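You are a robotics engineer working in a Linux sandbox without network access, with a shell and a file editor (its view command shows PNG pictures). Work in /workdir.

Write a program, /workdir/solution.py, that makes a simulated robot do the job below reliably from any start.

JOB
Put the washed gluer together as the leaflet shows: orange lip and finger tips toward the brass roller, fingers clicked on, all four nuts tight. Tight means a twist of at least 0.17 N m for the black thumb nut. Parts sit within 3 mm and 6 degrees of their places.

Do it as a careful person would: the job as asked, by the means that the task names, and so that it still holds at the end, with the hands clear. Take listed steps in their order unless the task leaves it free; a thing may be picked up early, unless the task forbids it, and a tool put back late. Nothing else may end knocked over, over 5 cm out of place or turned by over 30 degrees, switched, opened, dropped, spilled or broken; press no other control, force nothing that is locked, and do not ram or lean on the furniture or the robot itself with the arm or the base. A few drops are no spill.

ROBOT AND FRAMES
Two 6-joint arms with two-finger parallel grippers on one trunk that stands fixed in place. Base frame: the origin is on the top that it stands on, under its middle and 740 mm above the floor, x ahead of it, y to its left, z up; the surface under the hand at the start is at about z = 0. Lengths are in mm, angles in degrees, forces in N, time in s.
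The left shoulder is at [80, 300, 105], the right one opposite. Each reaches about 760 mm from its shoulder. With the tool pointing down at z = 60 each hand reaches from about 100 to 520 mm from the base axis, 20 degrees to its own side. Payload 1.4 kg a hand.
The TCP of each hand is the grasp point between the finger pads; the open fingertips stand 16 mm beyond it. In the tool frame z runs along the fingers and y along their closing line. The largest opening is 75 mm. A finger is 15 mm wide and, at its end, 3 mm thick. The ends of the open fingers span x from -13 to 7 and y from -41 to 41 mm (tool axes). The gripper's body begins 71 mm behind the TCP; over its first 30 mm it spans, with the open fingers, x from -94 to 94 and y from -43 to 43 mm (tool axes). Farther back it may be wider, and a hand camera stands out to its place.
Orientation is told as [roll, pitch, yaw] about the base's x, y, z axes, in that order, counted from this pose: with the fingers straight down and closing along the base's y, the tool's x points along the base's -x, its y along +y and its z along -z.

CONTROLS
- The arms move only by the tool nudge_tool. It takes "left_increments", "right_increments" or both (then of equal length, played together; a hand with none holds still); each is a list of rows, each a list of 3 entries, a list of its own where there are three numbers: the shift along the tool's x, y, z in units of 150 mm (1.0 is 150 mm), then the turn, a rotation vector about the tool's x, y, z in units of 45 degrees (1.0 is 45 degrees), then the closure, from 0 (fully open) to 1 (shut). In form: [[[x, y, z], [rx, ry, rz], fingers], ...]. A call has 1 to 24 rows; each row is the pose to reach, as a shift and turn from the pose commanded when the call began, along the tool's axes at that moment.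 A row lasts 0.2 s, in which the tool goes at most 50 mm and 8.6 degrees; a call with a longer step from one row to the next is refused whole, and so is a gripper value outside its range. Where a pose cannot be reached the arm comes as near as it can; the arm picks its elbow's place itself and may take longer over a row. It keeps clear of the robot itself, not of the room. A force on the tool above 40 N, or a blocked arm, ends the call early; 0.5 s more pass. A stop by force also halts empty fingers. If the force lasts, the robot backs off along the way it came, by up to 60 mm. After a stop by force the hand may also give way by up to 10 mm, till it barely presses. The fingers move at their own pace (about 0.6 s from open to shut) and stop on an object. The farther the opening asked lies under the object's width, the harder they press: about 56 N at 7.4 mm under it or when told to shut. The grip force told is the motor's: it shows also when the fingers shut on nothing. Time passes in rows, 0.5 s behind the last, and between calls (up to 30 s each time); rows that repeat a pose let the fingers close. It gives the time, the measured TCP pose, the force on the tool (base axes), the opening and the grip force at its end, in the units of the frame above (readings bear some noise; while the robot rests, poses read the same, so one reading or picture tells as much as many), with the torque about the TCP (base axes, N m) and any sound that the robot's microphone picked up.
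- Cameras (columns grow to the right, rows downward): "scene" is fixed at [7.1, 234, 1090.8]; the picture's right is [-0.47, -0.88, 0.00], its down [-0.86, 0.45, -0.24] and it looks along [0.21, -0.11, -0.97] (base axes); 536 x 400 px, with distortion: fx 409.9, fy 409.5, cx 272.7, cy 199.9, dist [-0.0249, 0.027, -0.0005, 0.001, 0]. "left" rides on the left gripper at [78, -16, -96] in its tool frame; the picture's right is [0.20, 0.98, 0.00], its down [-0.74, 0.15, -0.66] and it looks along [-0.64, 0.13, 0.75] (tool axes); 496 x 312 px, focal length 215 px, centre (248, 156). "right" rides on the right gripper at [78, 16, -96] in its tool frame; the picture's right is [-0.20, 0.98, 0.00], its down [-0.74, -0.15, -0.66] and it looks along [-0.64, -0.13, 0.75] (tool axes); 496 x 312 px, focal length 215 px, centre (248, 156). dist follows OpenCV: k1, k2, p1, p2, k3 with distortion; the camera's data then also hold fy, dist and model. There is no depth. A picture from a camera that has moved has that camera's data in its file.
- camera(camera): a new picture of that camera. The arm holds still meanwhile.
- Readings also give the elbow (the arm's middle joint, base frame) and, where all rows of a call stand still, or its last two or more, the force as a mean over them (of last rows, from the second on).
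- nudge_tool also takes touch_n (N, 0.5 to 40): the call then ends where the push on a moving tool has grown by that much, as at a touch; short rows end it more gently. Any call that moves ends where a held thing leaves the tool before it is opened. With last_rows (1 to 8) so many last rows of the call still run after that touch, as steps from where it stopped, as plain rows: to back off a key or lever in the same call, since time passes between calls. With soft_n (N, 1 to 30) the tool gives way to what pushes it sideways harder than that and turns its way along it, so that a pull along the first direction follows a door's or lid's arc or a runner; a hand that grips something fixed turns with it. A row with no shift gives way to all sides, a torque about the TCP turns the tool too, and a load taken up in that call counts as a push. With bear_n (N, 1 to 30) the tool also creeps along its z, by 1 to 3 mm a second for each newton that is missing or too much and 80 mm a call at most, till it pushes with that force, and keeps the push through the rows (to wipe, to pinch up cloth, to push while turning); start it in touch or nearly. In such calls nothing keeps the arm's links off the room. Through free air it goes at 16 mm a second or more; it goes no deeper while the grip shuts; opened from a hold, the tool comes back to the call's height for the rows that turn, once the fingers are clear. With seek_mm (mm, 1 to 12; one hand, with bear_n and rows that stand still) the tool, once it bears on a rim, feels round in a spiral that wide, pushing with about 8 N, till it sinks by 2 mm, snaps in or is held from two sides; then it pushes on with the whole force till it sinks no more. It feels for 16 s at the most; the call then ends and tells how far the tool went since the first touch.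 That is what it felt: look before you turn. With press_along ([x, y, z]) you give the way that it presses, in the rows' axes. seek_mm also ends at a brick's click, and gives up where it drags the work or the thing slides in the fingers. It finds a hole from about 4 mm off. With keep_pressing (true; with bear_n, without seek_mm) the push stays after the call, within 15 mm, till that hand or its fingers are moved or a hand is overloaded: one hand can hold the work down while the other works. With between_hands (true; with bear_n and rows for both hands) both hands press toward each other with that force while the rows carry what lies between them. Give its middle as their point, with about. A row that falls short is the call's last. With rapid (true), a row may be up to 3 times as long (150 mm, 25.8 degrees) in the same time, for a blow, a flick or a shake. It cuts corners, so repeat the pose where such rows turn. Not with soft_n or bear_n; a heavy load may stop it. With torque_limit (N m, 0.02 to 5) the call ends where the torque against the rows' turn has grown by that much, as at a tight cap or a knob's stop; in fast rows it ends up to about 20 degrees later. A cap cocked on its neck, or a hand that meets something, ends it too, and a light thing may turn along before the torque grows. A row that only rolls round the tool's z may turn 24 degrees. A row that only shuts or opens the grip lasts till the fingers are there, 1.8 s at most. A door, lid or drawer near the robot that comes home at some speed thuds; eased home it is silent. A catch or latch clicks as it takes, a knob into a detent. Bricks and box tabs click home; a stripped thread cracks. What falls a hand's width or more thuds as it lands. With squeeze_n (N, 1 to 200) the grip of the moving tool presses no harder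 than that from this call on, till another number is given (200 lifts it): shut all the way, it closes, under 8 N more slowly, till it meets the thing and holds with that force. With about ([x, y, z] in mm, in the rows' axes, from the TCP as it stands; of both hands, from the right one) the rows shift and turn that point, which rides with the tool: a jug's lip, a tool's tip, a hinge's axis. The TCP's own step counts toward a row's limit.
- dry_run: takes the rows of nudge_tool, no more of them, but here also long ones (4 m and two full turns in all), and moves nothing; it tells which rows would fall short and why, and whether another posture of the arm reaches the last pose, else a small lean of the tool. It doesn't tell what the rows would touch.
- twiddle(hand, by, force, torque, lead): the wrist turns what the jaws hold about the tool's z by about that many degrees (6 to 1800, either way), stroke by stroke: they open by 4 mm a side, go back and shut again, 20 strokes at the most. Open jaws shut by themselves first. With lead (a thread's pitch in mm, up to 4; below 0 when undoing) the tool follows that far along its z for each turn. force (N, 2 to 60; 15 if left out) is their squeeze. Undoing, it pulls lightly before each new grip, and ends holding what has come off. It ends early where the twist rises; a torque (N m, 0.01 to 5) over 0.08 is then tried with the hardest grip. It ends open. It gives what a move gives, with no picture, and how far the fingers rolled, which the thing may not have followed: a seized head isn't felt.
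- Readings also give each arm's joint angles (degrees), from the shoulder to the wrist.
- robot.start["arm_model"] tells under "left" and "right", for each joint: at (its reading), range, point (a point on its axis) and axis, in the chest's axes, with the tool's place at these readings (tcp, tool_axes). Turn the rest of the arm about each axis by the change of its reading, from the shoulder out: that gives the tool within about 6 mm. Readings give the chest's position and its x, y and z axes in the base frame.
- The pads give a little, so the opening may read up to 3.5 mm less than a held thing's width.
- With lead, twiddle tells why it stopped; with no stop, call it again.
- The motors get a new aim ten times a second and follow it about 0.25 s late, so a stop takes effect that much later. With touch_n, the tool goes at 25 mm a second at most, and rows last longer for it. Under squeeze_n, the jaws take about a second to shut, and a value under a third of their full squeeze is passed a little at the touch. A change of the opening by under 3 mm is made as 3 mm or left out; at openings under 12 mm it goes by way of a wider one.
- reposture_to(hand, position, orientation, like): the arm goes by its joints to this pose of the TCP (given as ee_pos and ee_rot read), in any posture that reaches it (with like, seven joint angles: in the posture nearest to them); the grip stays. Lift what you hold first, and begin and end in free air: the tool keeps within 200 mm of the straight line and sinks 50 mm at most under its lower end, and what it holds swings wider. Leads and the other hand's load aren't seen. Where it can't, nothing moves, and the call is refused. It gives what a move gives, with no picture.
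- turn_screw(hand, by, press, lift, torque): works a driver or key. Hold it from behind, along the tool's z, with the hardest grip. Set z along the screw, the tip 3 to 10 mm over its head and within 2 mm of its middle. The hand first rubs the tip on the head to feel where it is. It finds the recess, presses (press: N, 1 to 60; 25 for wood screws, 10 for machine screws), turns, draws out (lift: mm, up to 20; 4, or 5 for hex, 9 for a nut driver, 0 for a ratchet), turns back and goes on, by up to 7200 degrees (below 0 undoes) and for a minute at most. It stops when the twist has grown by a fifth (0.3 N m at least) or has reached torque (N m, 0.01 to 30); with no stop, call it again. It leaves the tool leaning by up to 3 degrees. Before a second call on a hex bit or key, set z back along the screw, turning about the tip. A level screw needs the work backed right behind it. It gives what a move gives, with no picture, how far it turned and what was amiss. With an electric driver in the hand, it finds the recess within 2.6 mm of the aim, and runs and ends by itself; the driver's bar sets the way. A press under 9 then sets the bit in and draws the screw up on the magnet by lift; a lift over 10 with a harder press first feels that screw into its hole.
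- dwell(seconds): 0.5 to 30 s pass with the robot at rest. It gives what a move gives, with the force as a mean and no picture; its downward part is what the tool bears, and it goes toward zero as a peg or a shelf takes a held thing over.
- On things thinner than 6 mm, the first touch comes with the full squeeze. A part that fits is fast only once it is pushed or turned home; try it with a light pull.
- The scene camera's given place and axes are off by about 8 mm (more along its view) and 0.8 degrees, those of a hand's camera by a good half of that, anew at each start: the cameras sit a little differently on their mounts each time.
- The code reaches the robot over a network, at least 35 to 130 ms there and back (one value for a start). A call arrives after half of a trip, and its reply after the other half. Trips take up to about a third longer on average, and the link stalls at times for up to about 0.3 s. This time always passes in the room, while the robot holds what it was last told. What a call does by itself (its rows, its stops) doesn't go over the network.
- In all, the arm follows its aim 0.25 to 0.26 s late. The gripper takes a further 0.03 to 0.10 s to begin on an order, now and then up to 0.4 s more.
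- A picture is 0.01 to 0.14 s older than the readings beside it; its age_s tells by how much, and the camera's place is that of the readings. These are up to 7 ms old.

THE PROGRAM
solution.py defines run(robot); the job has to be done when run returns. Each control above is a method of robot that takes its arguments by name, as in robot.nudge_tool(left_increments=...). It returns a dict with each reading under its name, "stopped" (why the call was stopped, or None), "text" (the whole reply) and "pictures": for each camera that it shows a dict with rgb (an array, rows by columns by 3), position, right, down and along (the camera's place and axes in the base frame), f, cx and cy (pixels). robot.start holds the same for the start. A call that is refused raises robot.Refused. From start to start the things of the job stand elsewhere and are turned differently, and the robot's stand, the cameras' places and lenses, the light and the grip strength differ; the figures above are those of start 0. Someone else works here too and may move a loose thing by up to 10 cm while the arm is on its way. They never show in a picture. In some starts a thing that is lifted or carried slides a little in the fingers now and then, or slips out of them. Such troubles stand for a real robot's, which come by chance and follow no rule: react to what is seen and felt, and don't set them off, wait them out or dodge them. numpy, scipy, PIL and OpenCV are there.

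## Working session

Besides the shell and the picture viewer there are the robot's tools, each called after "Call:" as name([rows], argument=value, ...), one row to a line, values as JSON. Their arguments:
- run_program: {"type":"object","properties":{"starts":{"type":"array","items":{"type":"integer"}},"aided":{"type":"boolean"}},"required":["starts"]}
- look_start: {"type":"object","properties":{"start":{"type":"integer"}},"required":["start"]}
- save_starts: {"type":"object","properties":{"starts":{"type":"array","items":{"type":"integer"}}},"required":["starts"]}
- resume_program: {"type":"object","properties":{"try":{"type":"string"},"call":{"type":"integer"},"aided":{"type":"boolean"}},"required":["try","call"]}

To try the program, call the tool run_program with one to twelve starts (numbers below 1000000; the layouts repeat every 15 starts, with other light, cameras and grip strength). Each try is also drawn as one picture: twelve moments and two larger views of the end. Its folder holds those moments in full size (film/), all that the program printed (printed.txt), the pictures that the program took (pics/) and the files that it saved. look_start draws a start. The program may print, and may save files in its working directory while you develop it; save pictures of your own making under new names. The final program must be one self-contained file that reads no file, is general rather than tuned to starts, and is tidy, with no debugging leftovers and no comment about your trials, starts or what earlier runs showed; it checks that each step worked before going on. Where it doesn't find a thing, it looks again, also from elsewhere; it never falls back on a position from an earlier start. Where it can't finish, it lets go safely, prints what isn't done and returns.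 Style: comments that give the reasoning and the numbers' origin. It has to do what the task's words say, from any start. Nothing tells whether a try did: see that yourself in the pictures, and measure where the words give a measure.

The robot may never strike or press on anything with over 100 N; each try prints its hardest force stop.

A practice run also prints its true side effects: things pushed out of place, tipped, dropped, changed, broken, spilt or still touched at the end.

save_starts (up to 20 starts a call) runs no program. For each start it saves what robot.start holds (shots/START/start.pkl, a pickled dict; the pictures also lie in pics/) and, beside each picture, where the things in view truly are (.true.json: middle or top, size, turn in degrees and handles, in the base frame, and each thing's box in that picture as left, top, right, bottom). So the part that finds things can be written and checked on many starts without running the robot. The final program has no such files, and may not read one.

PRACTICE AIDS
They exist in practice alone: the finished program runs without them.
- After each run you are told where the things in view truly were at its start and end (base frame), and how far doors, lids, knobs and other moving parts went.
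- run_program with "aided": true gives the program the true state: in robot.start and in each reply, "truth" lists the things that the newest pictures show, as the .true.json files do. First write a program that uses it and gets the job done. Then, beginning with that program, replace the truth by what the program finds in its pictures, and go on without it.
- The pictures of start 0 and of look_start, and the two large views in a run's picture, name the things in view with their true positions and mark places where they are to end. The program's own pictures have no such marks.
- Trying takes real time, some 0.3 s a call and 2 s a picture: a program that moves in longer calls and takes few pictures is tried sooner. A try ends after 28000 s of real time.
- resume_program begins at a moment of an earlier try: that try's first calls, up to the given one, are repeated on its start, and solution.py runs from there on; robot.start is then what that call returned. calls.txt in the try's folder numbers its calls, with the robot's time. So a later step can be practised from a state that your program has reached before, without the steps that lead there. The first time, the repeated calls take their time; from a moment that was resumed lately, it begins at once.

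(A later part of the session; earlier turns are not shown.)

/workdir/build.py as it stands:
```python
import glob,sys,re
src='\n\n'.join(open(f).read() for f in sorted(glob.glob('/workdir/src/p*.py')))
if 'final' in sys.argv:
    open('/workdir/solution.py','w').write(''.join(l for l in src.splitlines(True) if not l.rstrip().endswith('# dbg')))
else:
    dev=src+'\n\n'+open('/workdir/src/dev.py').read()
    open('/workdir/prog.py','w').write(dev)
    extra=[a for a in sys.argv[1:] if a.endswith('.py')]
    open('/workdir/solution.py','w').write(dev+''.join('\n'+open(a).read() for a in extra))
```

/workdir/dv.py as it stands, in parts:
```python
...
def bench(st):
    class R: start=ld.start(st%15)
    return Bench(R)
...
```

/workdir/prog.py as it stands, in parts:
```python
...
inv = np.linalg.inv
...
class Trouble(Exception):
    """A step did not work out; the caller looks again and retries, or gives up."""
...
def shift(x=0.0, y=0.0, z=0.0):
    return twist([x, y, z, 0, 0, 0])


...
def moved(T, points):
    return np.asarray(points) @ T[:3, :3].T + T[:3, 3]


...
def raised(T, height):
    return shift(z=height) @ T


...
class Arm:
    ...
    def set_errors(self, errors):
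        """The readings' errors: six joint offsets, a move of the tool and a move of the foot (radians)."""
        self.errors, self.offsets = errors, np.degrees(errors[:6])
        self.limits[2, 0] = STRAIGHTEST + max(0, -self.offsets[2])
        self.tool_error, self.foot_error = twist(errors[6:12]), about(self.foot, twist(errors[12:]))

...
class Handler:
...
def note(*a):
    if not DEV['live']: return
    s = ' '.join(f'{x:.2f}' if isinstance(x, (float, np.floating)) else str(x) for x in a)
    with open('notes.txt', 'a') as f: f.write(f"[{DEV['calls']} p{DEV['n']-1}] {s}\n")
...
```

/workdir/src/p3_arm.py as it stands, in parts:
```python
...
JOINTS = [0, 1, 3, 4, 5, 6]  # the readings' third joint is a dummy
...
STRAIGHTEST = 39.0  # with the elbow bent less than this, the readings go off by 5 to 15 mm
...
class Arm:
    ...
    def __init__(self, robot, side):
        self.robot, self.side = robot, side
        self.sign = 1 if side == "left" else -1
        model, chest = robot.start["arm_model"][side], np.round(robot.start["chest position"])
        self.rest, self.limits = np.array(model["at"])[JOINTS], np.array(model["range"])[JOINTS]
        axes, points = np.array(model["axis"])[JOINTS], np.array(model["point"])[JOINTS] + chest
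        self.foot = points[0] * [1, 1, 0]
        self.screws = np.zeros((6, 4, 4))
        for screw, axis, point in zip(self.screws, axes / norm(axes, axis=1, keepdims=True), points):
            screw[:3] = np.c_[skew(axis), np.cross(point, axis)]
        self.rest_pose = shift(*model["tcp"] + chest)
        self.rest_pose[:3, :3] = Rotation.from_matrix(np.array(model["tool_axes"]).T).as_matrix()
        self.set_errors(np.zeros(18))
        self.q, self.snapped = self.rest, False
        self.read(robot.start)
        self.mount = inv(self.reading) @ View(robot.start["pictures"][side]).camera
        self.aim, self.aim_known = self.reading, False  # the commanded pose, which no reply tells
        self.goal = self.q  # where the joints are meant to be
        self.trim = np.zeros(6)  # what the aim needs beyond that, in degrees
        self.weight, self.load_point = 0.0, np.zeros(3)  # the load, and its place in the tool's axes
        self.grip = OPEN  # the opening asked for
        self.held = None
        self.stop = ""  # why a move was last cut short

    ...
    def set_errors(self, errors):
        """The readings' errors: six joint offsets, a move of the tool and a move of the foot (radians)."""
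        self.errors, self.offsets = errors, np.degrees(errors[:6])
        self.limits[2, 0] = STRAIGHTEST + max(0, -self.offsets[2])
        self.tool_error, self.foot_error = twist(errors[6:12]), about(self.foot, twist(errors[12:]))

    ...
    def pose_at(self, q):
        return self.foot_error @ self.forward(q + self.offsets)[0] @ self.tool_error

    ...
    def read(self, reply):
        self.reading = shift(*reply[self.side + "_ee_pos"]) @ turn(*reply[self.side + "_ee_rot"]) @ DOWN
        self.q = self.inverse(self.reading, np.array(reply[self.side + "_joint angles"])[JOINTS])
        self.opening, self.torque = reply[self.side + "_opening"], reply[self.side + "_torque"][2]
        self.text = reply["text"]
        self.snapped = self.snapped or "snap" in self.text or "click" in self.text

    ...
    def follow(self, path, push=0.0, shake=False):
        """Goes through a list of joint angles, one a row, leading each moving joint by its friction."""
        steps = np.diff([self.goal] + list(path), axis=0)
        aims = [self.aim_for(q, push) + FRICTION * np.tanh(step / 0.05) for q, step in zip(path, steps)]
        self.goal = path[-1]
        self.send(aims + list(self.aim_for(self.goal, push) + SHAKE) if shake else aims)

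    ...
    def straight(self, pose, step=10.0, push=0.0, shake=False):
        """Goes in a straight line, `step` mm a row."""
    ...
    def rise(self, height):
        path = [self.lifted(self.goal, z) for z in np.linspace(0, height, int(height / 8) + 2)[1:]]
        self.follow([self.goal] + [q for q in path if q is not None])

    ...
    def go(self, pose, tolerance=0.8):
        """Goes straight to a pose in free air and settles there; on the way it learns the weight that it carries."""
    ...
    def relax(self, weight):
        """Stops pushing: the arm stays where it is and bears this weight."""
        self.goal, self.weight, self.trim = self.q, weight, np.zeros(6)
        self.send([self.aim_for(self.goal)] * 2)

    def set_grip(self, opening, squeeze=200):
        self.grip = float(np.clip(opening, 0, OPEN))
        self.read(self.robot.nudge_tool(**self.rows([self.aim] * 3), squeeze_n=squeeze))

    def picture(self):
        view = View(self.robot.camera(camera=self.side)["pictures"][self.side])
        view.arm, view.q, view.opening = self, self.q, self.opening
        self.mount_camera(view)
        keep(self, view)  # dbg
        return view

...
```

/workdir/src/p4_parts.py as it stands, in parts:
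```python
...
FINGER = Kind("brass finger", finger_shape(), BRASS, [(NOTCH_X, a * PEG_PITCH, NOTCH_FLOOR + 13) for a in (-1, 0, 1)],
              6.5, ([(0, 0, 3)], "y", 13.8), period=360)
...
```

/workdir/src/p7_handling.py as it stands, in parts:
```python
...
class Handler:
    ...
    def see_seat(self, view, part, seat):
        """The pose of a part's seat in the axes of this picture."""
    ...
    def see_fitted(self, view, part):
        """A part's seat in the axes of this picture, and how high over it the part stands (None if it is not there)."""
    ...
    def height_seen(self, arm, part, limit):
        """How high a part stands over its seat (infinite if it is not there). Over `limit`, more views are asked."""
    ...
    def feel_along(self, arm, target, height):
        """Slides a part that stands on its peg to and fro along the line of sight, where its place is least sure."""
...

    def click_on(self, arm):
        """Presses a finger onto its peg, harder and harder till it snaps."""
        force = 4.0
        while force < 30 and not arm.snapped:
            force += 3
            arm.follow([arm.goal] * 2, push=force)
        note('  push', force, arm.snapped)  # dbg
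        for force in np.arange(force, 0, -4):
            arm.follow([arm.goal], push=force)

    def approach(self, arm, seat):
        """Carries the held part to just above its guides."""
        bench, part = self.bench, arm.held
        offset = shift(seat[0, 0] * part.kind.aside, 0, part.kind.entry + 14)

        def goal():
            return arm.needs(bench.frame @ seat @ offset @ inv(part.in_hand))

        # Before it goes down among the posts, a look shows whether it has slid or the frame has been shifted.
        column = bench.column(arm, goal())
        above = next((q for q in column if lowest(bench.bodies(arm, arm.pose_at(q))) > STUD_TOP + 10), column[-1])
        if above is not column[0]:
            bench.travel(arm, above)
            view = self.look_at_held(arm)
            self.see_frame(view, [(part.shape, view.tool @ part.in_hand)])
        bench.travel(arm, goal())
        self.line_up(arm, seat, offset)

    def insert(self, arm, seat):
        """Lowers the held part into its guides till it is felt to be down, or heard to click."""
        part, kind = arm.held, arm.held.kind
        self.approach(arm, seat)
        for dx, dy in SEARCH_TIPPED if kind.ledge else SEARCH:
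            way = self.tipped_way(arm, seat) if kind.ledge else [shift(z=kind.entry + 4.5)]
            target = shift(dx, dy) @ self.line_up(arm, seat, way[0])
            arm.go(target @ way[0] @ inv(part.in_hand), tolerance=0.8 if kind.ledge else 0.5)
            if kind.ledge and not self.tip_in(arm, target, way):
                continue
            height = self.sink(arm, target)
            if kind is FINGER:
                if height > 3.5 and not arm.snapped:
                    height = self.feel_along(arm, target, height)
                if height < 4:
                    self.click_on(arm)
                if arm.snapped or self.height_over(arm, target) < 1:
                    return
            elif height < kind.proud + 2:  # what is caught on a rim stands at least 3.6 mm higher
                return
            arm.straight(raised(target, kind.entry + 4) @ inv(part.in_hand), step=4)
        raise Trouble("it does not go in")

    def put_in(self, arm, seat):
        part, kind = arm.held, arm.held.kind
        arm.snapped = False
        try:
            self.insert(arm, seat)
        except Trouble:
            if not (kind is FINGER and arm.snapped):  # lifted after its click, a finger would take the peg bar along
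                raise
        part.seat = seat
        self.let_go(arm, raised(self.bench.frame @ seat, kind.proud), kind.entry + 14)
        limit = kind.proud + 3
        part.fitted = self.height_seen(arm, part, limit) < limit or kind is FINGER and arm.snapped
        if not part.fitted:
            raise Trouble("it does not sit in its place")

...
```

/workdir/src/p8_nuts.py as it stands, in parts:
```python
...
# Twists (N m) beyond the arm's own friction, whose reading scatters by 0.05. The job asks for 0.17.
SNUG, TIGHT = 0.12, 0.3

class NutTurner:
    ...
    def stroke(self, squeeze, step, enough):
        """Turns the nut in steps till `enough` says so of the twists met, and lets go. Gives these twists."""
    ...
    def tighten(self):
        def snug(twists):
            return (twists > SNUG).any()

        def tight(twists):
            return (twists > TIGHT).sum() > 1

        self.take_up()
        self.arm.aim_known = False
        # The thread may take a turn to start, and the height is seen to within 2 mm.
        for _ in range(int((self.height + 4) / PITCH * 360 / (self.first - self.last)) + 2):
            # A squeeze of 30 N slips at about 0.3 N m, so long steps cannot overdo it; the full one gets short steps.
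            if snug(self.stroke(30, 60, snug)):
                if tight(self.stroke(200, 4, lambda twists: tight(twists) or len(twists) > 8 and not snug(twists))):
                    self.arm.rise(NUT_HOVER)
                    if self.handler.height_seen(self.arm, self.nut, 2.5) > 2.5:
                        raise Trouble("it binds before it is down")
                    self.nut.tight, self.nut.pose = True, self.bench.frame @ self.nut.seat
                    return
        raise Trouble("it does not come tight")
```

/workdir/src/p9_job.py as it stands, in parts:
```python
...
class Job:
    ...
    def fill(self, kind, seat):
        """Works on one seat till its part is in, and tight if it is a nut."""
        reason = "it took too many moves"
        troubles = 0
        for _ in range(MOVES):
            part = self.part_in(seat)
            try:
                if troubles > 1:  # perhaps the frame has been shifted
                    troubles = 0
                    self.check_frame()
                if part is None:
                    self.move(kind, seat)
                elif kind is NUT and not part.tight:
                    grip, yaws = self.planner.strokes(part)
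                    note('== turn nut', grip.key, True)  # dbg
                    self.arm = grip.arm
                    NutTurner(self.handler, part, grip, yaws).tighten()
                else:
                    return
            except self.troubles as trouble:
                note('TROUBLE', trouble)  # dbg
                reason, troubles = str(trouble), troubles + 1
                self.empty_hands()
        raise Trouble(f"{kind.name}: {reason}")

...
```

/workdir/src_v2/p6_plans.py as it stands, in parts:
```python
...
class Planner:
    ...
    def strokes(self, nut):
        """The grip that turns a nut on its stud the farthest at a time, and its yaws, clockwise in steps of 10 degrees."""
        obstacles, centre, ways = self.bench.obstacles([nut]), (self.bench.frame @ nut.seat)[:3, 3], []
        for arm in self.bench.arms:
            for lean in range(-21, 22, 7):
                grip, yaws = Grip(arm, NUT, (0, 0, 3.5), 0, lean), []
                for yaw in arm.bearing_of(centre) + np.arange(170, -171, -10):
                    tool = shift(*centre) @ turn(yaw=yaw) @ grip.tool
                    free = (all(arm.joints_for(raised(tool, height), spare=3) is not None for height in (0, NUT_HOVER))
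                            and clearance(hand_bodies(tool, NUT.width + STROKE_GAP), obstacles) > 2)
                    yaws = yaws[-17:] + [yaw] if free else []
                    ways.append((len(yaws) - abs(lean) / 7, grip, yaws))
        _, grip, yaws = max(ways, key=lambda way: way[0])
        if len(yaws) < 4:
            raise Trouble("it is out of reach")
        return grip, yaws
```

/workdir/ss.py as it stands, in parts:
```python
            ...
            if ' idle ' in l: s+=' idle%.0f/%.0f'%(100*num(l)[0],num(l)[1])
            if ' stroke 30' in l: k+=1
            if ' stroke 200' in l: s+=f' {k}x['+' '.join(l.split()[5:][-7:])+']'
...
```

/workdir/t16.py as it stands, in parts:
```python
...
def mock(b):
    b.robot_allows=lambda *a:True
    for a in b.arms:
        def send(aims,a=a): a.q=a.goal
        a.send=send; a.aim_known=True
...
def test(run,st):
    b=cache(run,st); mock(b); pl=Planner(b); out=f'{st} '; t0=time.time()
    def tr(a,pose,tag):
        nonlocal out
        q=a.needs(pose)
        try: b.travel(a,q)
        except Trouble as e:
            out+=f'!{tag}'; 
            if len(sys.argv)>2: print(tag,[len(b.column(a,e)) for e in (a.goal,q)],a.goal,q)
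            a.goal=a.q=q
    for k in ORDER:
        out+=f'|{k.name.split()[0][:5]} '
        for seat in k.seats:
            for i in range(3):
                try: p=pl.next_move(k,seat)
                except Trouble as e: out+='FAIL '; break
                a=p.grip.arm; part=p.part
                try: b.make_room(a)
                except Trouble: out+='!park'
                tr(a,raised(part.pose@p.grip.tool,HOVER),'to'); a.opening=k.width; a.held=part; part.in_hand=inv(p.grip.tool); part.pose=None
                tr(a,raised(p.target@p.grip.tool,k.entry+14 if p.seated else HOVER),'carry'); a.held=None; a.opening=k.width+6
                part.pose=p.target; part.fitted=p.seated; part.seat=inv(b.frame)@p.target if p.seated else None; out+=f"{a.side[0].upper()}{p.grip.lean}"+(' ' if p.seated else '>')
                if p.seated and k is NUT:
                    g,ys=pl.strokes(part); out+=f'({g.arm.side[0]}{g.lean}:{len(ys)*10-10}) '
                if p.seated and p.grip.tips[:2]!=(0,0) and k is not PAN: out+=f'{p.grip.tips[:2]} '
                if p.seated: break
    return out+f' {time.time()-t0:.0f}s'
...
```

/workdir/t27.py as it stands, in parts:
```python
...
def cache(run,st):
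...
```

```bash
cd /workdir && cat > ed.py <<'E'
def sub(p, old, new, n=1):
    p='/workdir/src/'+p; s=open(p).read(); assert s.count(old)>=1, (p, old); open(p,'w').write(s.replace(old,new,n))
def between(p, a, b, new):
    p='/workdir/src/'+p; s=open(p).read(); i=s.index(a); j=s.index(b,i) if b else len(s); open(p,'w').write(s[:i]+new+s[j:])
A,P,B,PL,H,N,J,V='p3_arm.py','p4_parts.py','p5_bench.py','p6_plans.py','p7_handling.py','p8_nuts.py','p9_job.py','p2_vision.py'
E
python3 - <<'E'
from ed import *
sub(A,'''self.rest, self.limits = np.array(model["at"])[JOINTS], np.array(model["range"])[JOINTS]
''','''self.rest, self.range = np.array(model["at"])[JOINTS], np.array(model["range"], float)[JOINTS]
        self.range[2, 0] = STRAIGHTEST
''')
sub(A,'''        self.limits[2, 0] = STRAIGHTEST + max(0, -self.offsets[2])
''','''        # The range binds both the reading, which is commanded, and the true angle, which meets the end stop.
        self.limits = self.range - np.c_[np.minimum(self.offsets, 0), np.maximum(self.offsets, 0)]
''')
between(H,"    def click_on(","    def approach(",'''    def click_on(self, arm, most):
        """Presses a finger onto its peg, harder and harder till it snaps."""
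        force = 4.0
        while force < most and not arm.snapped:
            force += 3
            arm.follow([arm.goal] * 2, push=force)
        note('  push', force, arm.snapped)  # dbg
        for force in np.arange(force, 0, -4):
            arm.follow([arm.goal], push=force)

    def press_home(self, arm, part):
        """Clicks a finger that stands loose on its peg, with the fingertips on its top to either side of the hole."""
        arm.set_grip(6)
        top = raised(self.see_seat(arm.picture(), part, part.seat), 13.7)[:3, 3]
        tool = arm.pose_at(arm.goal)
        corner = min(moved(tool, [(-3.8, 0, 16), (7, 0, 16)]), key=lambda point: point[2])
        tool = shift(*top - corner) @ tool
        arm.go(raised(tool, 7), tolerance=0.6)
        arm.straight(raised(tool, -1), step=2)
        self.click_on(arm, 34)  # short of the 40 N at which the robot stops itself
        arm.relax(0.0)
        arm.rise(part.kind.entry + 14)

''')
between(H,"            if kind is FINGER:\n                if height > 3.5","            arm.straight(raised(target, kind.entry + 4)",'''            if kind is FINGER and height > 3.5 and not arm.snapped:
                height = self.feel_along(arm, target, height)
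            if kind is FINGER and height < 4:
                self.click_on(arm, 25)  # harder, and it slides in the fingertips
            if height < kind.proud + 2 or kind is FINGER and arm.snapped:  # caught on a rim, it is 3.6 mm high or more
                return
''')
between(H,"        limit = kind.proud + 3\n","        if not part.fitted:",'''        if kind is FINGER:
            for _ in range(2):
                with suppress(Trouble):
                    if not arm.snapped:
                        self.press_home(arm, part)
            part.fitted = arm.snapped
        else:
            part.fitted = self.height_seen(arm, part, kind.proud + 3) < kind.proud + 3
''')
sub(H,"        if not part.fitted:\n            raise Trouble(\"it does not sit","        self.see_fitted(arm.picture(), part) if kind is FINGER else None  # dbg\n        if not part.fitted:\n            raise Trouble(\"it does not sit")
sub(N,"SNUG, TIGHT = 0.12, 0.3","SNUG, TIGHT = 0.15, 0.3")
sub(N,'''            # A squeeze of 30 N slips at about 0.3 N m, so long steps cannot overdo it; the full one gets short steps.
            if snug(self.stroke(30, 60, snug)):
''','''            # A squeeze of 40 N slips at about 0.4 N m, so it cannot overdo it. But pads that slip far work their way
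            # off the nut, so the steps get short near the end.
            if snug(self.stroke(40, 60 if self.height > 1.5 else 20, snug)):
''')
sub(PL,"                    ways.append((len(yaws) - abs(lean) / 7, grip, yaws))","                    ways.append((len(yaws) - abs(lean) / 7 - 6 * (grip.key in nut.refused), grip, yaws))")
sub(J,'''                    self.arm = grip.arm
                    NutTurner''','''                    self.arm = grip.arm
                    part.refused.add(grip.key)  # another try gets another grip
                    NutTurner''')
E
sed -i "s/if ' stroke 30' in l/if ' stroke 30' in l or ' stroke 40' in l/" ss.py
sed -n '/def insert/,/def empty_hand/p' src/p7_handling.py; python3 build.py
```

```text
    def insert(self, arm, seat):
        """Lowers the held part into its guides till it is felt to be down, or heard to click."""
        part, kind = arm.held, arm.held.kind
        self.approach(arm, seat)
        for dx, dy in SEARCH_TIPPED if kind.ledge else SEARCH:
            way = self.tipped_way(arm, seat) if kind.ledge else [shift(z=kind.entry + 4.5)]
            target = shift(dx, dy) @ self.line_up(arm, seat, way[0])
            arm.go(target @ way[0] @ inv(part.in_hand), tolerance=0.8 if kind.ledge else 0.5)
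            if kind.ledge and not self.tip_in(arm, target, way):
                continue
            height = self.sink(arm, target)
            if kind is FINGER and height > 3.5 and not arm.snapped:
                height = self.feel_along(arm, target, height)
            if kind is FINGER and height < 4:
                self.click_on(arm, 25)  # harder, and it slides in the fingertips
            if height < kind.proud + 2 or kind is FINGER and arm.snapped:  # caught on a rim, it is 3.6 mm high or more
                return
            arm.straight(raised(target, kind.entry + 4) @ inv(part.in_hand), step=4)
        raise Trouble("it does not go in")

    def put_in(self, arm, seat):
        part, kind = arm.held, arm.held.kind
        arm.snapped = False
        try:
            self.insert(arm, seat)
        except Trouble:
            if not (kind is FINGER and arm.snapped):  # lifted after its click, a finger would take the peg bar along
                raise
        part.seat = seat
        self.let_go(arm, raised(self.bench.frame @ seat, kind.proud), kind.entry + 14)
        if kind is FINGER:
            for _ in range(2):
                with suppress(Trouble):
                    if not arm.snapped:
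                        self.press_home(arm, part)
            part.fitted = arm.snapped
        else:
            part.fitted = self.height_seen(arm, part, kind.proud + 3) < kind.proud + 3
        self.see_fitted(arm.picture(), part) if kind is FINGER else None  # dbg
        if not part.fitted:
            raise Trouble("it does not sit in its place")

    def empty_hand(self, arm, places):
```

```bash
cd /workdir && export OMP_NUM_THREADS=1 OPENBLAS_NUM_THREADS=1; python3 - <<'E'
s=open('t16.py').read()
s=s.replace("b=cache(run,st); mock(b);","b=cache(run,st)\n    for a in b.arms:\n        e=a.errors.copy(); e[3]=np.radians(float(os.environ.get('OFF',0)) or np.degrees(e[3])); a.set_errors(e)\n    mock(b);")
open('t16.py','w').write(s)
E
(OFF=-5 nohup python3 t16.py 15 > /tmp/mock_m5.txt 2>&1 &) ; sleep 2
cat > e6.py <<'E'
# test of the fallback: the outer fingers get no push while held
_click = Handler.click_on
def click_on(self, arm, most):
    if arm.held is not None and abs((inv(self.bench.frame) @ arm.pose)[1, 3]) > 20: return
    _click(self, arm, most)
Handler.click_on = click_on
E
python3 build.py e6.py
```

```text
(no output)
```

Call:
run_program(starts=[42,43,44,45,46,47,48,49,50])

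```text
start 42: the program ran to its end; ended at 2652 s after 1840 calls; force stops 0; side effects: none; picture: runs/024_start42/film.png
truly, at the start (base frame, mm): bronze bearing middle [153.0, 417.0, 15.0], turned -62.0 degrees; nylon bearing middle [288.0, -325.0, 16.0], turned -75.0 degrees; red cheek cap middle [316.0, 490.0, 5.0], turned -80.0 degrees; bronze bearing middle [231.0, 488.0, 15.0], turned -79.0 degrees; nylon bearing middle [537.0, -261.0, 16.0], turned -99.0 degrees; red cheek cap middle [170.0, -327.0, 5.0], turned -110.0 degrees; steel glue pan middle [207.0, 294.0, 12.0], turned -90.0 degrees; brass glue roller middle [324.0, 315.0, 25.0], turned -90.0 degrees; black rubber roller middle [396.0, 315.0, 25.0], turned -90.0 degrees; orange wiper bar middle [295.0, -189.0, 8.0], turned -85.0 degrees; peg bar middle [448.0, -201.0, 11.0], turned -87.0 degrees; steel feed plate middle [161.0, -142.0, 7.0], turned -86.0 degrees; black thumb nut middle [148.0, 105.0, 7.0], turned -70.0 degrees; black thumb nut middle [211.0, 127.0, 7.0], turned -80.0 degrees; black thumb nut middle [187.0, 27.0, 7.0], turned -112.0 degrees; black thumb nut middle [225.0, -85.0, 7.0], turned -77.0 degrees
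truly, at the end (base frame, mm): bronze bearing middle [355.0, -30.0, 41.0], turned 90.0 degrees; nylon bearing middle [288.0, -325.0, 16.0], turned -75.0 degrees; bronze bearing middle [355.0, 150.0, 41.0], turned -90.0 degrees; nylon bearing middle [537.0, -261.0, 16.0], turned -99.0 degrees; red cheek cap middle [170.0, -327.0, 5.0], turned -110.0 degrees; steel glue pan middle [355.0, 60.0, 26.0], turned 90.0 degrees; brass glue roller middle [354.0, 59.0, 46.0], turned 90.0 degrees; black rubber roller middle [396.0, 315.0, 25.0], turned -90.0 degrees; orange wiper bar middle [316.0, 60.0, 49.0], turned -90.0 degrees; peg bar middle [405.0, 60.0, 52.0], turned -90.0 degrees; steel feed plate middle [161.0, -142.0, 7.0], turned -86.0 degrees; black thumb nut middle [148.0, 105.0, 7.0], turned -70.0 degrees; black thumb nut middle [211.0, 127.0, 7.0], turned -80.0 degrees; black thumb nut middle [187.0, 27.0, 7.0], turned -112.0 degrees; black thumb nut middle [225.0, -85.0, 7.0], turned -77.0 degrees; brass stripper finger middle [461.0, -25.0, 7.0], turned -3.0 degrees
Stopped (brass finger: it does not sit in its place). Not done: brass finger, brass finger, nylon bearing, nylon bearing, black roller, red cap, red cap, thumb nut, thumb nut, thumb nut, thumb nut, feed plate

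start 43: the program ran to its end; ended at 3492 s after 2311 calls; force stops 0; side effects: none; picture: runs/024_start43/film.png
truly, at the start (base frame, mm): bronze bearing middle [166.0, 401.0, 15.0], turned -105.0 degrees; nylon bearing middle [293.0, -378.0, 16.0], turned -65.0 degrees; red cheek cap middle [192.0, 479.0, 5.0], turned -122.0 degrees; bronze bearing middle [364.0, 505.0, 15.0], turned -79.0 degrees; nylon bearing middle [490.0, -349.0, 16.0], turned -101.0 degrees; red cheek cap middle [176.0, -310.0, 5.0], turned -99.0 degrees; steel glue pan middle [202.0, 286.0, 12.0], turned -75.0 degrees; brass glue roller middle [324.0, 315.0, 25.0], turned -90.0 degrees; black rubber roller middle [396.0, 315.0, 25.0], turned -90.0 degrees; orange wiper bar middle [303.0, -193.0, 8.0], turned -88.0 degrees; peg bar middle [357.0, -208.0, 11.0], turned -86.0 degrees; steel feed plate middle [143.0, -102.0, 7.0], turned -84.0 degrees; black thumb nut middle [165.0, 162.0, 7.0], turned -113.0 degrees; black thumb nut middle [194.0, 101.0, 7.0], turned -76.0 degrees; black thumb nut middle [185.0, 29.0, 7.0], turned -108.0 degrees; black thumb nut middle [219.0, -24.0, 7.0], turned -89.0 degrees
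truly, at the end (base frame, mm): bronze bearing middle [355.0, -30.0, 41.0], turned -90.0 degrees; red cheek cap middle [354.0, 150.0, 95.0], turned -90.0 degrees; nylon bearing middle [355.0, -30.0, 72.0], turned -90.0 degrees; red cheek cap middle [354.0, -29.0, 95.0], turned -90.0 degrees; steel glue pan middle [355.0, 61.0, 26.0], turned 90.0 degrees; brass glue roller middle [355.0, 60.0, 46.0], turned 90.0 degrees; black rubber roller middle [355.0, 59.0, 80.0], turned 90.0 degrees; orange wiper bar middle [315.0, 61.0, 49.0], turned -90.0 degrees; peg bar middle [405.0, 60.0, 52.0], turned -90.0 degrees; steel feed plate middle [263.0, 61.0, 42.0], turned -90.0 degrees; black thumb nut middle [327.0, -30.0, 106.0], turned 171.0 degrees; black thumb nut middle [383.0, 150.0, 106.0], turned -44.0 degrees; black thumb nut middle [327.0, 150.0, 106.0], turned -97.0 degrees; black thumb nut middle [383.0, -30.0, 106.0], turned -142.0 degrees; brass stripper finger middle [392.0, 60.0, 64.0], turned -91.0 degrees; brass stripper finger middle [392.0, 16.0, 64.0], turned -91.0 degrees
Stopped (feed plate: there is no way to take it there). Not done: feed plate

start 44: the program ran to its end; ended at 2379 s after 1441 calls; force stops 0; side effects: none; picture: runs/024_start44/film.png
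truly, at the start (base frame, mm): bronze bearing middle [254.0, 411.0, 15.0], turned -53.0 degrees; nylon bearing middle [340.0, -308.0, 16.0], turned -79.0 degrees; red cheek cap middle [304.0, 474.0, 5.0], turned -118.0 degrees; bronze bearing middle [212.0, 477.0, 15.0], turned -105.0 degrees; nylon bearing middle [475.0, -258.0, 16.0], turned -122.0 degrees; red cheek cap middle [165.0, -313.0, 5.0], turned -63.0 degrees; steel glue pan middle [176.0, 290.0, 12.0], turned -102.0 degrees; brass glue roller middle [324.0, 315.0, 25.0], turned -90.0 degrees; black rubber roller middle [396.0, 315.0, 25.0], turned -90.0 degrees; orange wiper bar middle [296.0, -173.0, 8.0], turned -102.0 degrees; peg bar middle [370.0, -175.0, 11.0], turned -87.0 degrees; steel feed plate middle [145.0, -164.0, 7.0], turned -72.0 degrees; black thumb nut middle [150.0, 89.0, 7.0], turned -104.0 degrees; black thumb nut middle [197.0, 119.0, 7.0], turned -96.0 degrees; black thumb nut middle [210.0, 19.0, 7.0], turned -117.0 degrees; black thumb nut middle [180.0, -32.0, 7.0], turned -69.0 degrees
truly, at the end (base frame, mm): nylon bearing middle [355.0, 150.0, 72.0], turned 90.0 degrees; red cheek cap middle [354.0, 150.0, 95.0], turned -90.0 degrees; bronze bearing middle [355.0, 150.0, 41.0], turned -90.0 degrees; red cheek cap middle [355.0, -31.0, 95.0], turned -90.0 degrees; steel glue pan middle [355.0, 60.0, 26.0], turned 90.0 degrees; brass glue roller middle [354.0, 61.0, 46.0], turned 90.0 degrees; black rubber roller middle [354.0, 60.0, 80.0], turned 90.0 degrees; orange wiper bar middle [316.0, 60.0, 49.0], turned -90.0 degrees; peg bar middle [405.0, 60.0, 52.0], turned -90.0 degrees; steel feed plate middle [289.0, 60.0, 70.0], turned -90.0 degrees; black thumb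 nut middle [383.0, 150.0, 106.0], turned -70.0 degrees; black thumb nut middle [327.0, 150.0, 106.0], turned -67.0 degrees; black thumb nut middle [327.0, -30.0, 106.0], turned -175.0 degrees; black thumb nut middle [383.0, -30.0, 106.0], turned -122.0 degrees; brass stripper finger middle [393.0, 60.0, 64.0], turned -90.0 degrees; brass stripper finger middle [392.0, 16.0, 64.0], turned -90.0 degrees
The gluer is put together.

start 45: the program ran to its end; ended at 3137 s after 1902 calls; force stops 0; side effects: none; picture: runs/024_start45/film.png
truly, at the start (base frame, mm): nylon bearing middle [336.0, -325.0, 16.0], turned -104.0 degrees; red cheek cap middle [367.0, 482.0, 5.0], turned -88.0 degrees; bronze bearing middle [199.0, 487.0, 15.0], turned -83.0 degrees; nylon bearing middle [526.0, -299.0, 16.0], turned -58.0 degrees; red cheek cap middle [270.0, -393.0, 5.0], turned -69.0 degrees; steel glue pan middle [192.0, 301.0, 12.0], turned -95.0 degrees; brass glue roller middle [324.0, 315.0, 25.0], turned -90.0 degrees; black rubber roller middle [396.0, 315.0, 25.0], turned -90.0 degrees; orange wiper bar middle [311.0, -193.0, 8.0], turned -90.0 degrees; peg bar middle [363.0, -190.0, 11.0], turned -90.0 degrees; steel feed plate middle [227.0, -197.0, 17.0], turned -98.0 degrees; black thumb nut middle [143.0, 44.0, 7.0], turned -118.0 degrees; black thumb nut middle [211.0, 172.0, 7.0], turned -89.0 degrees; black thumb nut middle [189.0, 125.0, 7.0], turned -77.0 degrees; black thumb nut middle [180.0, -55.0, 7.0], turned -85.0 degrees; brass stripper finger middle [439.0, -103.0, 7.0], turned 0.0 degrees
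truly, at the end (base frame, mm): nylon bearing middle [355.0, 150.0, 72.0], turned 90.0 degrees; red cheek cap middle [354.0, 150.0, 95.0], turned -89.0 degrees; bronze bearing middle [355.0, 150.0, 41.0], turned -90.0 degrees; nylon bearing middle [355.0, -30.0, 72.0], turned -90.0 degrees; red cheek cap middle [354.0, -31.0, 95.0], turned -90.0 degrees; steel glue pan middle [355.0, 61.0, 26.0], turned 90.0 degrees; brass glue roller middle [355.0, 61.0, 46.0], turned 90.0 degrees; black rubber roller middle [354.0, 61.0, 80.0], turned 90.0 degrees; orange wiper bar middle [316.0, 60.0, 49.0], turned -90.0 degrees; peg bar middle [405.0, 60.0, 52.0], turned -90.0 degrees; steel feed plate middle [290.0, 60.0, 62.0], turned -90.0 degrees; black thumb nut middle [383.0, 150.0, 106.0], turned -44.0 degrees; black thumb nut middle [327.0, -30.0, 106.0], turned -97.0 degrees; black thumb nut middle [327.0, 150.0, 106.0], turned -48.0 degrees; black thumb nut middle [383.0, -30.0, 106.0], turned -147.0 degrees; brass stripper finger middle [393.0, 60.0, 64.0], turned -90.0 degrees
Stopped (feed plate: there is no way to take it there). Not done: feed plate

start 46: the program ran to its end; ended at 779 s after 521 calls; force stops 0; side effects: none; picture: runs/024_start46/film.png
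truly, at the start (base frame, mm): nylon bearing middle [318.0, -342.0, 16.0], turned -95.0 degrees; red cheek cap middle [347.0, 453.0, 5.0], turned -110.0 degrees; bronze bearing middle [139.0, 417.0, 15.0], turned -73.0 degrees; nylon bearing middle [523.0, -315.0, 16.0], turned -73.0 degrees; red cheek cap middle [232.0, -384.0, 5.0], turned -106.0 degrees; steel glue pan middle [188.0, 280.0, 12.0], turned -78.0 degrees; brass glue roller middle [324.0, 315.0, 25.0], turned -90.0 degrees; black rubber roller middle [396.0, 315.0, 25.0], turned -90.0 degrees; orange wiper bar middle [310.0, -196.0, 8.0], turned -93.0 degrees; peg bar middle [368.0, -177.0, 11.0], turned -89.0 degrees; steel feed plate middle [222.0, -171.0, 17.0], turned -88.0 degrees; black thumb nut middle [164.0, 76.0, 7.0], turned -91.0 degrees; black thumb nut middle [208.0, 72.0, 7.0], turned -100.0 degrees; black thumb nut middle [172.0, 15.0, 7.0], turned -82.0 degrees; black thumb nut middle [223.0, -13.0, 7.0], turned -84.0 degrees; brass stripper finger middle [426.0, -97.0, 7.0], turned -14.0 degrees
truly, at the end (base frame, mm): bronze bearing middle [355.0, 150.0, 41.0], turned -90.0 degrees; nylon bearing middle [318.0, -342.0, 16.0], turned -95.0 degrees; bronze bearing middle [355.0, -30.0, 41.0], turned -90.0 degrees; nylon bearing middle [523.0, -315.0, 16.0], turned -73.0 degrees; red cheek cap middle [232.0, -384.0, 5.0], turned -106.0 degrees; steel glue pan middle [355.0, 61.0, 26.0], turned 90.0 degrees; brass glue roller middle [354.0, 61.0, 46.0], turned -90.0 degrees; black rubber roller middle [396.0, 315.0, 25.0], turned -90.0 degrees; orange wiper bar middle [315.0, 60.0, 49.0], turned -90.0 degrees; peg bar middle [405.0, 59.0, 52.0], turned -90.0 degrees; steel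 feed plate middle [222.0, -171.0, 17.0], turned -88.0 degrees; black thumb nut middle [164.0, 76.0, 7.0], turned -91.0 degrees; black thumb nut middle [208.0, 72.0, 7.0], turned -100.0 degrees; black thumb nut middle [172.0, 15.0, 7.0], turned -82.0 degrees; black thumb nut middle [223.0, -13.0, 7.0], turned -84.0 degrees; brass stripper finger middle [392.0, 103.0, 64.0], turned -89.0 degrees
Stopped (nylon bearing: there is no way to take it there). Not done: nylon bearing, nylon bearing, black roller, red cap, red cap, thumb nut, thumb nut, thumb nut, thumb nut, feed plate

start 47: the program ran to its end; ended at 2558 s after 1471 calls; force stops 0; side effects: none; picture: runs/024_start47/film.png
truly, at the start (base frame, mm): bronze bearing middle [150.0, 425.0, 15.0], turned -115.0 degrees; nylon bearing middle [207.0, -353.0, 16.0], turned -62.0 degrees; red cheek cap middle [234.0, 459.0, 5.0], turned -62.0 degrees; bronze bearing middle [344.0, 494.0, 15.0], turned -79.0 degrees; nylon bearing middle [385.0, -317.0, 16.0], turned -52.0 degrees; red cheek cap middle [312.0, -396.0, 5.0], turned -91.0 degrees; steel glue pan middle [239.0, 284.0, 12.0], turned -95.0 degrees; brass glue roller middle [324.0, 315.0, 25.0], turned -90.0 degrees; black rubber roller middle [396.0, 315.0, 25.0], turned -90.0 degrees; orange wiper bar middle [315.0, -179.0, 8.0], turned -91.0 degrees; peg bar middle [372.0, -180.0, 11.0], turned -94.0 degrees; steel feed plate middle [222.0, -163.0, 17.0], turned -96.0 degrees; black thumb nut middle [146.0, 26.0, 7.0], turned -83.0 degrees; black thumb nut middle [222.0, 115.0, 7.0], turned -98.0 degrees; black thumb nut middle [194.0, 42.0, 7.0], turned -95.0 degrees; black thumb nut middle [167.0, -49.0, 7.0],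 turned -99.0 degrees
truly, at the end (base frame, mm): red cheek cap middle [355.0, 150.0, 95.0], turned -90.0 degrees; bronze bearing middle [355.0, 150.0, 41.0], turned -90.0 degrees; nylon bearing middle [355.0, 150.0, 72.0], turned -90.0 degrees; red cheek cap middle [355.0, -30.0, 95.0], turned -90.0 degrees; steel glue pan middle [355.0, 61.0, 26.0], turned 90.0 degrees; brass glue roller middle [355.0, 61.0, 46.0], turned 90.0 degrees; black rubber roller middle [355.0, 61.0, 80.0], turned 90.0 degrees; orange wiper bar middle [315.0, 60.0, 49.0], turned -90.0 degrees; peg bar middle [405.0, 59.0, 52.0], turned -90.0 degrees; steel feed plate middle [289.0, 60.0, 70.0], turned -90.0 degrees; black thumb nut middle [327.0, 150.0, 106.0], turned -4.0 degrees; black thumb nut middle [383.0, 150.0, 106.0], turned -21.0 degrees; black thumb nut middle [327.0, -30.0, 106.0], turned -153.0 degrees; black thumb nut middle [383.0, -30.0, 106.0], turned -159.0 degrees; brass stripper finger middle [392.0, 103.0, 64.0], turned -90.0 degrees; brass stripper finger middle [392.0, 15.0, 64.0], turned -90.0 degrees
The gluer is put together.

start 48: the program ran to its end; ended at 2704 s after 1560 calls; force stops 0; side effects: none; picture: runs/024_start48/film.png
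truly, at the start (base frame, mm): bronze bearing middle [162.0, 420.0, 15.0], turned -96.0 degrees; nylon bearing middle [225.0, -349.0, 16.0], turned -105.0 degrees; red cheek cap middle [363.0, 474.0, 5.0], turned -59.0 degrees; bronze bearing middle [223.0, 413.0, 15.0], turned -100.0 degrees; nylon bearing middle [484.0, -332.0, 16.0], turned -108.0 degrees; red cheek cap middle [225.0, -297.0, 5.0], turned -112.0 degrees; steel glue pan middle [214.0, 293.0, 12.0], turned -64.0 degrees; brass glue roller middle [324.0, 315.0, 25.0], turned -90.0 degrees; black rubber roller middle [396.0, 315.0, 25.0], turned -90.0 degrees; orange wiper bar middle [302.0, -186.0, 8.0], turned -89.0 degrees; peg bar middle [350.0, -175.0, 11.0], turned -88.0 degrees; steel feed plate middle [233.0, -170.0, 17.0], turned -93.0 degrees; black thumb nut middle [165.0, 55.0, 7.0], turned -77.0 degrees; black thumb nut middle [193.0, 138.0, 7.0], turned -116.0 degrees; black thumb nut middle [169.0, 10.0, 7.0], turned -85.0 degrees; black thumb nut middle [219.0, -48.0, 7.0], turned -110.0 degrees
truly, at the end (base frame, mm): nylon bearing middle [355.0, -30.0, 72.0], turned 90.0 degrees; red cheek cap middle [354.0, 150.0, 95.0], turned -90.0 degrees; bronze bearing middle [355.0, -30.0, 41.0], turned 90.0 degrees; red cheek cap middle [354.0, -31.0, 95.0], turned 90.0 degrees; steel glue pan middle [355.0, 61.0, 26.0], turned 90.0 degrees; brass glue roller middle [354.0, 59.0, 46.0], turned 90.0 degrees; black rubber roller middle [354.0, 60.0, 80.0], turned 90.0 degrees; orange wiper bar middle [315.0, 61.0, 49.0], turned -90.0 degrees; peg bar middle [405.0, 59.0, 52.0], turned -90.0 degrees; steel feed plate middle [289.0, 60.0, 70.0], turned -90.0 degrees; black thumb nut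 middle [383.0, 150.0, 106.0], turned 0.0 degrees; black thumb nut middle [327.0, -30.0, 106.0], turned -86.0 degrees; black thumb nut middle [327.0, 150.0, 106.0], turned -9.0 degrees; black thumb nut middle [383.0, -30.0, 106.0], turned 147.0 degrees; brass stripper finger middle [393.0, 59.0, 64.0], turned -90.0 degrees; brass stripper finger middle [393.0, 15.0, 64.0], turned -90.0 degrees
The gluer is put together.

start 49: the program ran to its end; ended at 1872 s after 1312 calls; force stops 1, the hardest at 40 N; side effects: none; picture: runs/024_start49/film.png
truly, at the start (base frame, mm): bronze bearing middle [253.0, 399.0, 15.0], turned -99.0 degrees; nylon bearing middle [379.0, -282.0, 16.0], turned -79.0 degrees; red cheek cap middle [294.0, 482.0, 5.0], turned -75.0 degrees; bronze bearing middle [211.0, 504.0, 15.0], turned -67.0 degrees; nylon bearing middle [485.0, -356.0, 16.0], turned -68.0 degrees; red cheek cap middle [283.0, -390.0, 5.0], turned -108.0 degrees; steel glue pan middle [213.0, 280.0, 12.0], turned -98.0 degrees; brass glue roller middle [324.0, 315.0, 25.0], turned -90.0 degrees; black rubber roller middle [396.0, 315.0, 25.0], turned -90.0 degrees; orange wiper bar middle [291.0, -208.0, 8.0], turned -91.0 degrees; peg bar middle [453.0, -208.0, 11.0], turned -92.0 degrees; steel feed plate middle [106.0, -103.0, 7.0], turned -85.0 degrees; black thumb nut middle [166.0, 96.0, 7.0], turned -105.0 degrees; black thumb nut middle [224.0, 163.0, 7.0], turned -93.0 degrees; black thumb nut middle [186.0, 45.0, 7.0], turned -118.0 degrees; black thumb nut middle [214.0, -57.0, 7.0], turned -74.0 degrees
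truly, at the end (base frame, mm): bronze bearing middle [355.0, -30.0, 41.0], turned -90.0 degrees; nylon bearing middle [379.0, -282.0, 16.0], turned -79.0 degrees; red cheek cap middle [294.0, 482.0, 5.0], turned -75.0 degrees; bronze bearing middle [355.0, 150.0, 41.0], turned -90.0 degrees; nylon bearing middle [485.0, -356.0, 16.0], turned -68.0 degrees; red cheek cap middle [283.0, -390.0, 5.0], turned -108.0 degrees; steel glue pan middle [355.0, 61.0, 26.0], turned 90.0 degrees; brass glue roller middle [354.0, 61.0, 46.0], turned 90.0 degrees; black rubber roller middle [396.0, 315.0, 25.0], turned -90.0 degrees; orange wiper bar middle [315.0, 60.0, 49.0], turned -90.0 degrees; peg bar middle [405.0, 60.0, 52.0], turned -90.0 degrees; steel feed plate middle [106.0, -103.0, 7.0], turned -85.0 degrees; black thumb nut middle [166.0, 96.0, 7.0], turned -105.0 degrees; black thumb nut middle [224.0, 163.0, 7.0], turned -93.0 degrees; black thumb nut middle [186.0, 45.0, 7.0], turned -118.0 degrees; black thumb nut middle [214.0, -57.0, 7.0], turned -74.0 degrees
Stopped (brass finger: it is not in the frame). Not done: brass finger, brass finger, nylon bearing, nylon bearing, black roller, red cap, red cap, thumb nut, thumb nut, thumb nut, thumb nut, feed plate

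start 50: the program ran to its end; ended at 2342 s after 1418 calls; force stops 0; side effects: none; picture: runs/024_start50/film.png
truly, at the start (base frame, mm): bronze bearing middle [257.0, 306.0, 15.0], turned -76.0 degrees; nylon bearing middle [250.0, -260.0, 16.0], turned -93.0 degrees; red cheek cap middle [412.0, 468.0, 5.0], turned -87.0 degrees; bronze bearing middle [238.0, 463.0, 15.0], turned -93.0 degrees; nylon bearing middle [343.0, -364.0, 16.0], turned -80.0 degrees; red cheek cap middle [223.0, -363.0, 5.0], turned -98.0 degrees; steel glue pan middle [169.0, 277.0, 12.0], turned -89.0 degrees; brass glue roller middle [324.0, 315.0, 25.0], turned -90.0 degrees; black rubber roller middle [396.0, 315.0, 25.0], turned -90.0 degrees; orange wiper bar middle [317.0, -196.0, 8.0], turned -88.0 degrees; peg bar middle [474.0, -126.0, 11.0], turned -86.0 degrees; steel feed plate middle [163.0, -164.0, 7.0], turned -81.0 degrees; black thumb nut middle [210.0, 157.0, 7.0], turned -108.0 degrees; black thumb nut middle [193.0, 94.0, 7.0], turned -121.0 degrees; black thumb nut middle [166.0, 10.0, 7.0], turned -84.0 degrees; black thumb nut middle [188.0, -40.0, 7.0], turned -78.0 degrees
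truly, at the end (base frame, mm): bronze bearing middle [355.0, -30.0, 41.0], turned -90.0 degrees; nylon bearing middle [355.0, -30.0, 72.0], turned -90.0 degrees; red cheek cap middle [355.0, 150.0, 95.0], turned -90.0 degrees; red cheek cap middle [354.0, -30.0, 95.0], turned -91.0 degrees; steel glue pan middle [354.0, 59.0, 26.0], turned 90.0 degrees; brass glue roller middle [355.0, 61.0, 46.0], turned 90.0 degrees; black rubber roller middle [355.0, 60.0, 80.0], turned 90.0 degrees; orange wiper bar middle [315.0, 60.0, 49.0], turned -90.0 degrees; peg bar middle [405.0, 59.0, 52.0], turned -90.0 degrees; steel feed plate middle [289.0, 60.0, 70.0], turned -90.0 degrees; black thumb nut middle [327.0, -30.0, 106.0], turned -123.0 degrees; black thumb nut middle [383.0, 150.0, 106.0], turned -85.0 degrees; black thumb nut middle [327.0, 150.0, 106.0], turned -8.0 degrees; black thumb nut middle [383.0, -30.0, 106.0], turned -132.0 degrees; brass stripper finger middle [392.0, 103.0, 64.0], turned -90.0 degrees; brass stripper finger middle [392.0, 15.0, 64.0], turned -90.0 degrees
The gluer is put together.
```

```bash
cd /workdir; cat /tmp/mock_m5.txt | grep -o "^[0-9]* \|[a-zA-Z]* [^|]*\(FAIL\|!\)[^|]*" | tr '\n' ' '; echo; F='fin' python3 ss.py 24 42 49 44 46 | cut -c1-200; F='feed' python3 ss.py 24 43 45 | cut -c1-260
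```

```text
17  18  19  24  26  28  29  15  16  20  thumb L14 (l14:140) L7 (l7:160) R14 (r21:120) FAIL  21  glue !to!carryL0  22  23  25  27  
--- 42
p85 brass fin r21 | the held thing left the tool
p93 brass fin r21 f88 s5.2 F0.9 P13+ in85:0.1
p101 brass fin r35 relay
p105 brass fin l7 f88 SLID(-1,-0,11) s1.7 P25- P34- P34- in62:0.4 | it does not sit in its place
p115 brass fin l14 f85 in75:0.4 in71:0.3 SLID(-1,0,12) s6.6 F2.1 s1.2 P25- P34- P34- in69:0.2 | it does not sit in its place
p126 brass fin l21 f77 in66:0.3 in63:0.3 SLID(-0,1,17) s0.6 P25- P34- P34- in63:0.3 | it does not sit in its place
p137 brass fin l28 relay f88 in61:0.6 in61:0.3
p141 brass fin l7 f87 SLID(0,0,3) s0.4 P25- P34- P34- in80:-0.1 | it does not sit in its place
p151 brass fin l14 f86 in83:0.1 in73:0.2 SLID(-4,-1,5) s8.7 F8.9 s7.9 s8.3 F5.2 s3.0 P25- s2.6 P25- s7.8 F5.6 s2.9 P25- s3.2 P25- s7.6 F5.3 s2.7 P25- s8.1 F5.2 s3.2 P25- s8.6 F5.7 s3.4 P25- s3.0 P25- 
p176 brass fin l21 f87 SLID(-6,-2,-0) s10.8 F11.6 s10.8 s10.6 F11.2 s10.9 s11.0 F11.4 s10.9 s11.0 F11.3 s10.9 s10.9 F11.2 s10.8 s10.7 F11.1 s10.3 s10.7 F11.2 s10.4 s10.7 F11.5 s10.8 s10.5 F11.1 s10.4 
p198 brass fin l0 relay SLID(-1,0,12) | the pose is out of reach
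p203 brass fin l-7 relay SLID(-0,0,11)
p207 brass fin l7 f84 SLID(-1,-0,11) s7.2 F2.6 s1.5 P25- P34- P34- in72:0.5 | it does not sit in its place
p217 brass fin l14 f90 in60:0.5 in68:0.5 SLID(0,-1,3) s7.1 F3.8 s1.1 P25- P34- P34- in67:1.9 | it does not sit in its place
--- 49
p95 brass fin r14 f94 s0.5 P16+ in87:0.3
p104 brass fin r-14 relay
p108 brass fin l7 f84 SLID(-0,3,-3) SLID(-0,0,3) s3.0 P25- s3.5 P25- s3.2 P25- s2.7 P25- s3.1 P25- s2.7 P25- s2.7 P25- s3.2 P25- s2.7 P25- s2.8 P25- s3.3 P25- s2.4 P25- s2.5 P25- s3.0 P25- | it does n
p130 brass fin l14 f79 SLID(-0,2,-3) SLID(-1,2,3) s3.8 F3.9 s3.7 P25- s3.0 P25- s2.9 P25- s2.7 P25- s-0.6 P25- P34- P34- in86:1.9 | it does not sit in its place
p146 brass fin l21 f85 in59:0.1 in57:-0.3 SLID(-2,3,-1) s4.2 F4.6 s4.0 P25- SLID(-0,1,-8) s2.0 P25- P34- in73:-0.2 | it does not sit in its place
p159 brass fin l28 relay f80 in73:0.3 in47:0.2 | it is not in the frame in65:1.0
p163 brass fin l7 f82 in43:3.3 | it is not in the frame in43:5.8 in44:-0.3 in41:5.3 in61:-0.7
p168 brass fin l7 f80 in47:6.2 | it is not in the frame in61:0.4
p171 brass fin l7 f81 in42:2.9 | it is not in the frame in39:12.7 in48:0.3 in39:4.0 in62:-0.7
p176 brass fin l7 f82 in44:3.2 | it is not in the frame in61:0.6
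p179 brass fin l7 f82 in42:-0.6 | it is not in the frame in36:-0.5 in48:2.3 in38:0.3 in56:-0.5
p184 brass fin l7 f80 in45:-0.4 | it is not in the frame in60:-0.1
p187 brass fin l7 f87 in43:3.1 | it is not in the frame
--- 44
p80 brass fin r14 f90 s0.9 P22+ in92:0.1
p89 brass fin r21 f87 s5.0 F1.1 s0.6 P16+ in87:0.5
p96 brass fin r-14 relay
p100 brass fin l7 f88 s1.0 P13+ in98:0.0
--- 46
p72 brass fin r21 f92 s0.7 P10+ in93:0.5
p80 brass fin r0 relay
p84 brass fin l7 f91 s1.2 P22+ in91:-0.1
p91 brass fin r28 relay
p95 brass fin l7 f88 s0.8 P16+ in93:0.0 | there is no way to take it there | there is no way to take it there | there is no way to take it there | there is no way to take it there | there is no way to
--- 43
p182 feed plat l7 f73 | the held thing left the tool | in recovery the held thing left the tool in40:16.8 in42:2.6 in39:6.8 in28:0.7 | there is no way to take it there in39:14.2 in44:2.8 in40:8.8 in24:0.5 | there is no way to take it there in0:0.0 in44:2.8 in4
--- 45
p194 feed plat r7 f88 SLID(-1,5,-1) | the held thing left the tool in33:26.4 in37:18.0 in32:-0.5 in40:3.0
p206 feed plat l7 f96 | it does not sit in the fingers as it should
p211 feed plat l0 f97 s7.8 | it does not sit in the fingers as it should
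p219 feed plat l14 f96 | it does not sit in the fingers as it should
p224 feed plat r7 | it does not sit in the fingers as it should
p228 feed plat r14 f91 | it is not where it was
p236 feed plat l7 | it does not sit in the fingers as it should
p240 feed plat l0 f96 | it does not sit in the fingers as it should
p245 feed plat l14 | it does not sit in the fingers as it should
p249 feed plat r7 f82 s2.3 s1.9 in50:1.8 in49:4.2 in26:2.6 in30:7.0 | it does not sit in its place
p261 feed plat l21 f90 in57:5.0 in46:6.3 | it is not in the frame in46:2.6 in41:8.5 in38:6.5 in36:2.3 | there is no way to take it there
```

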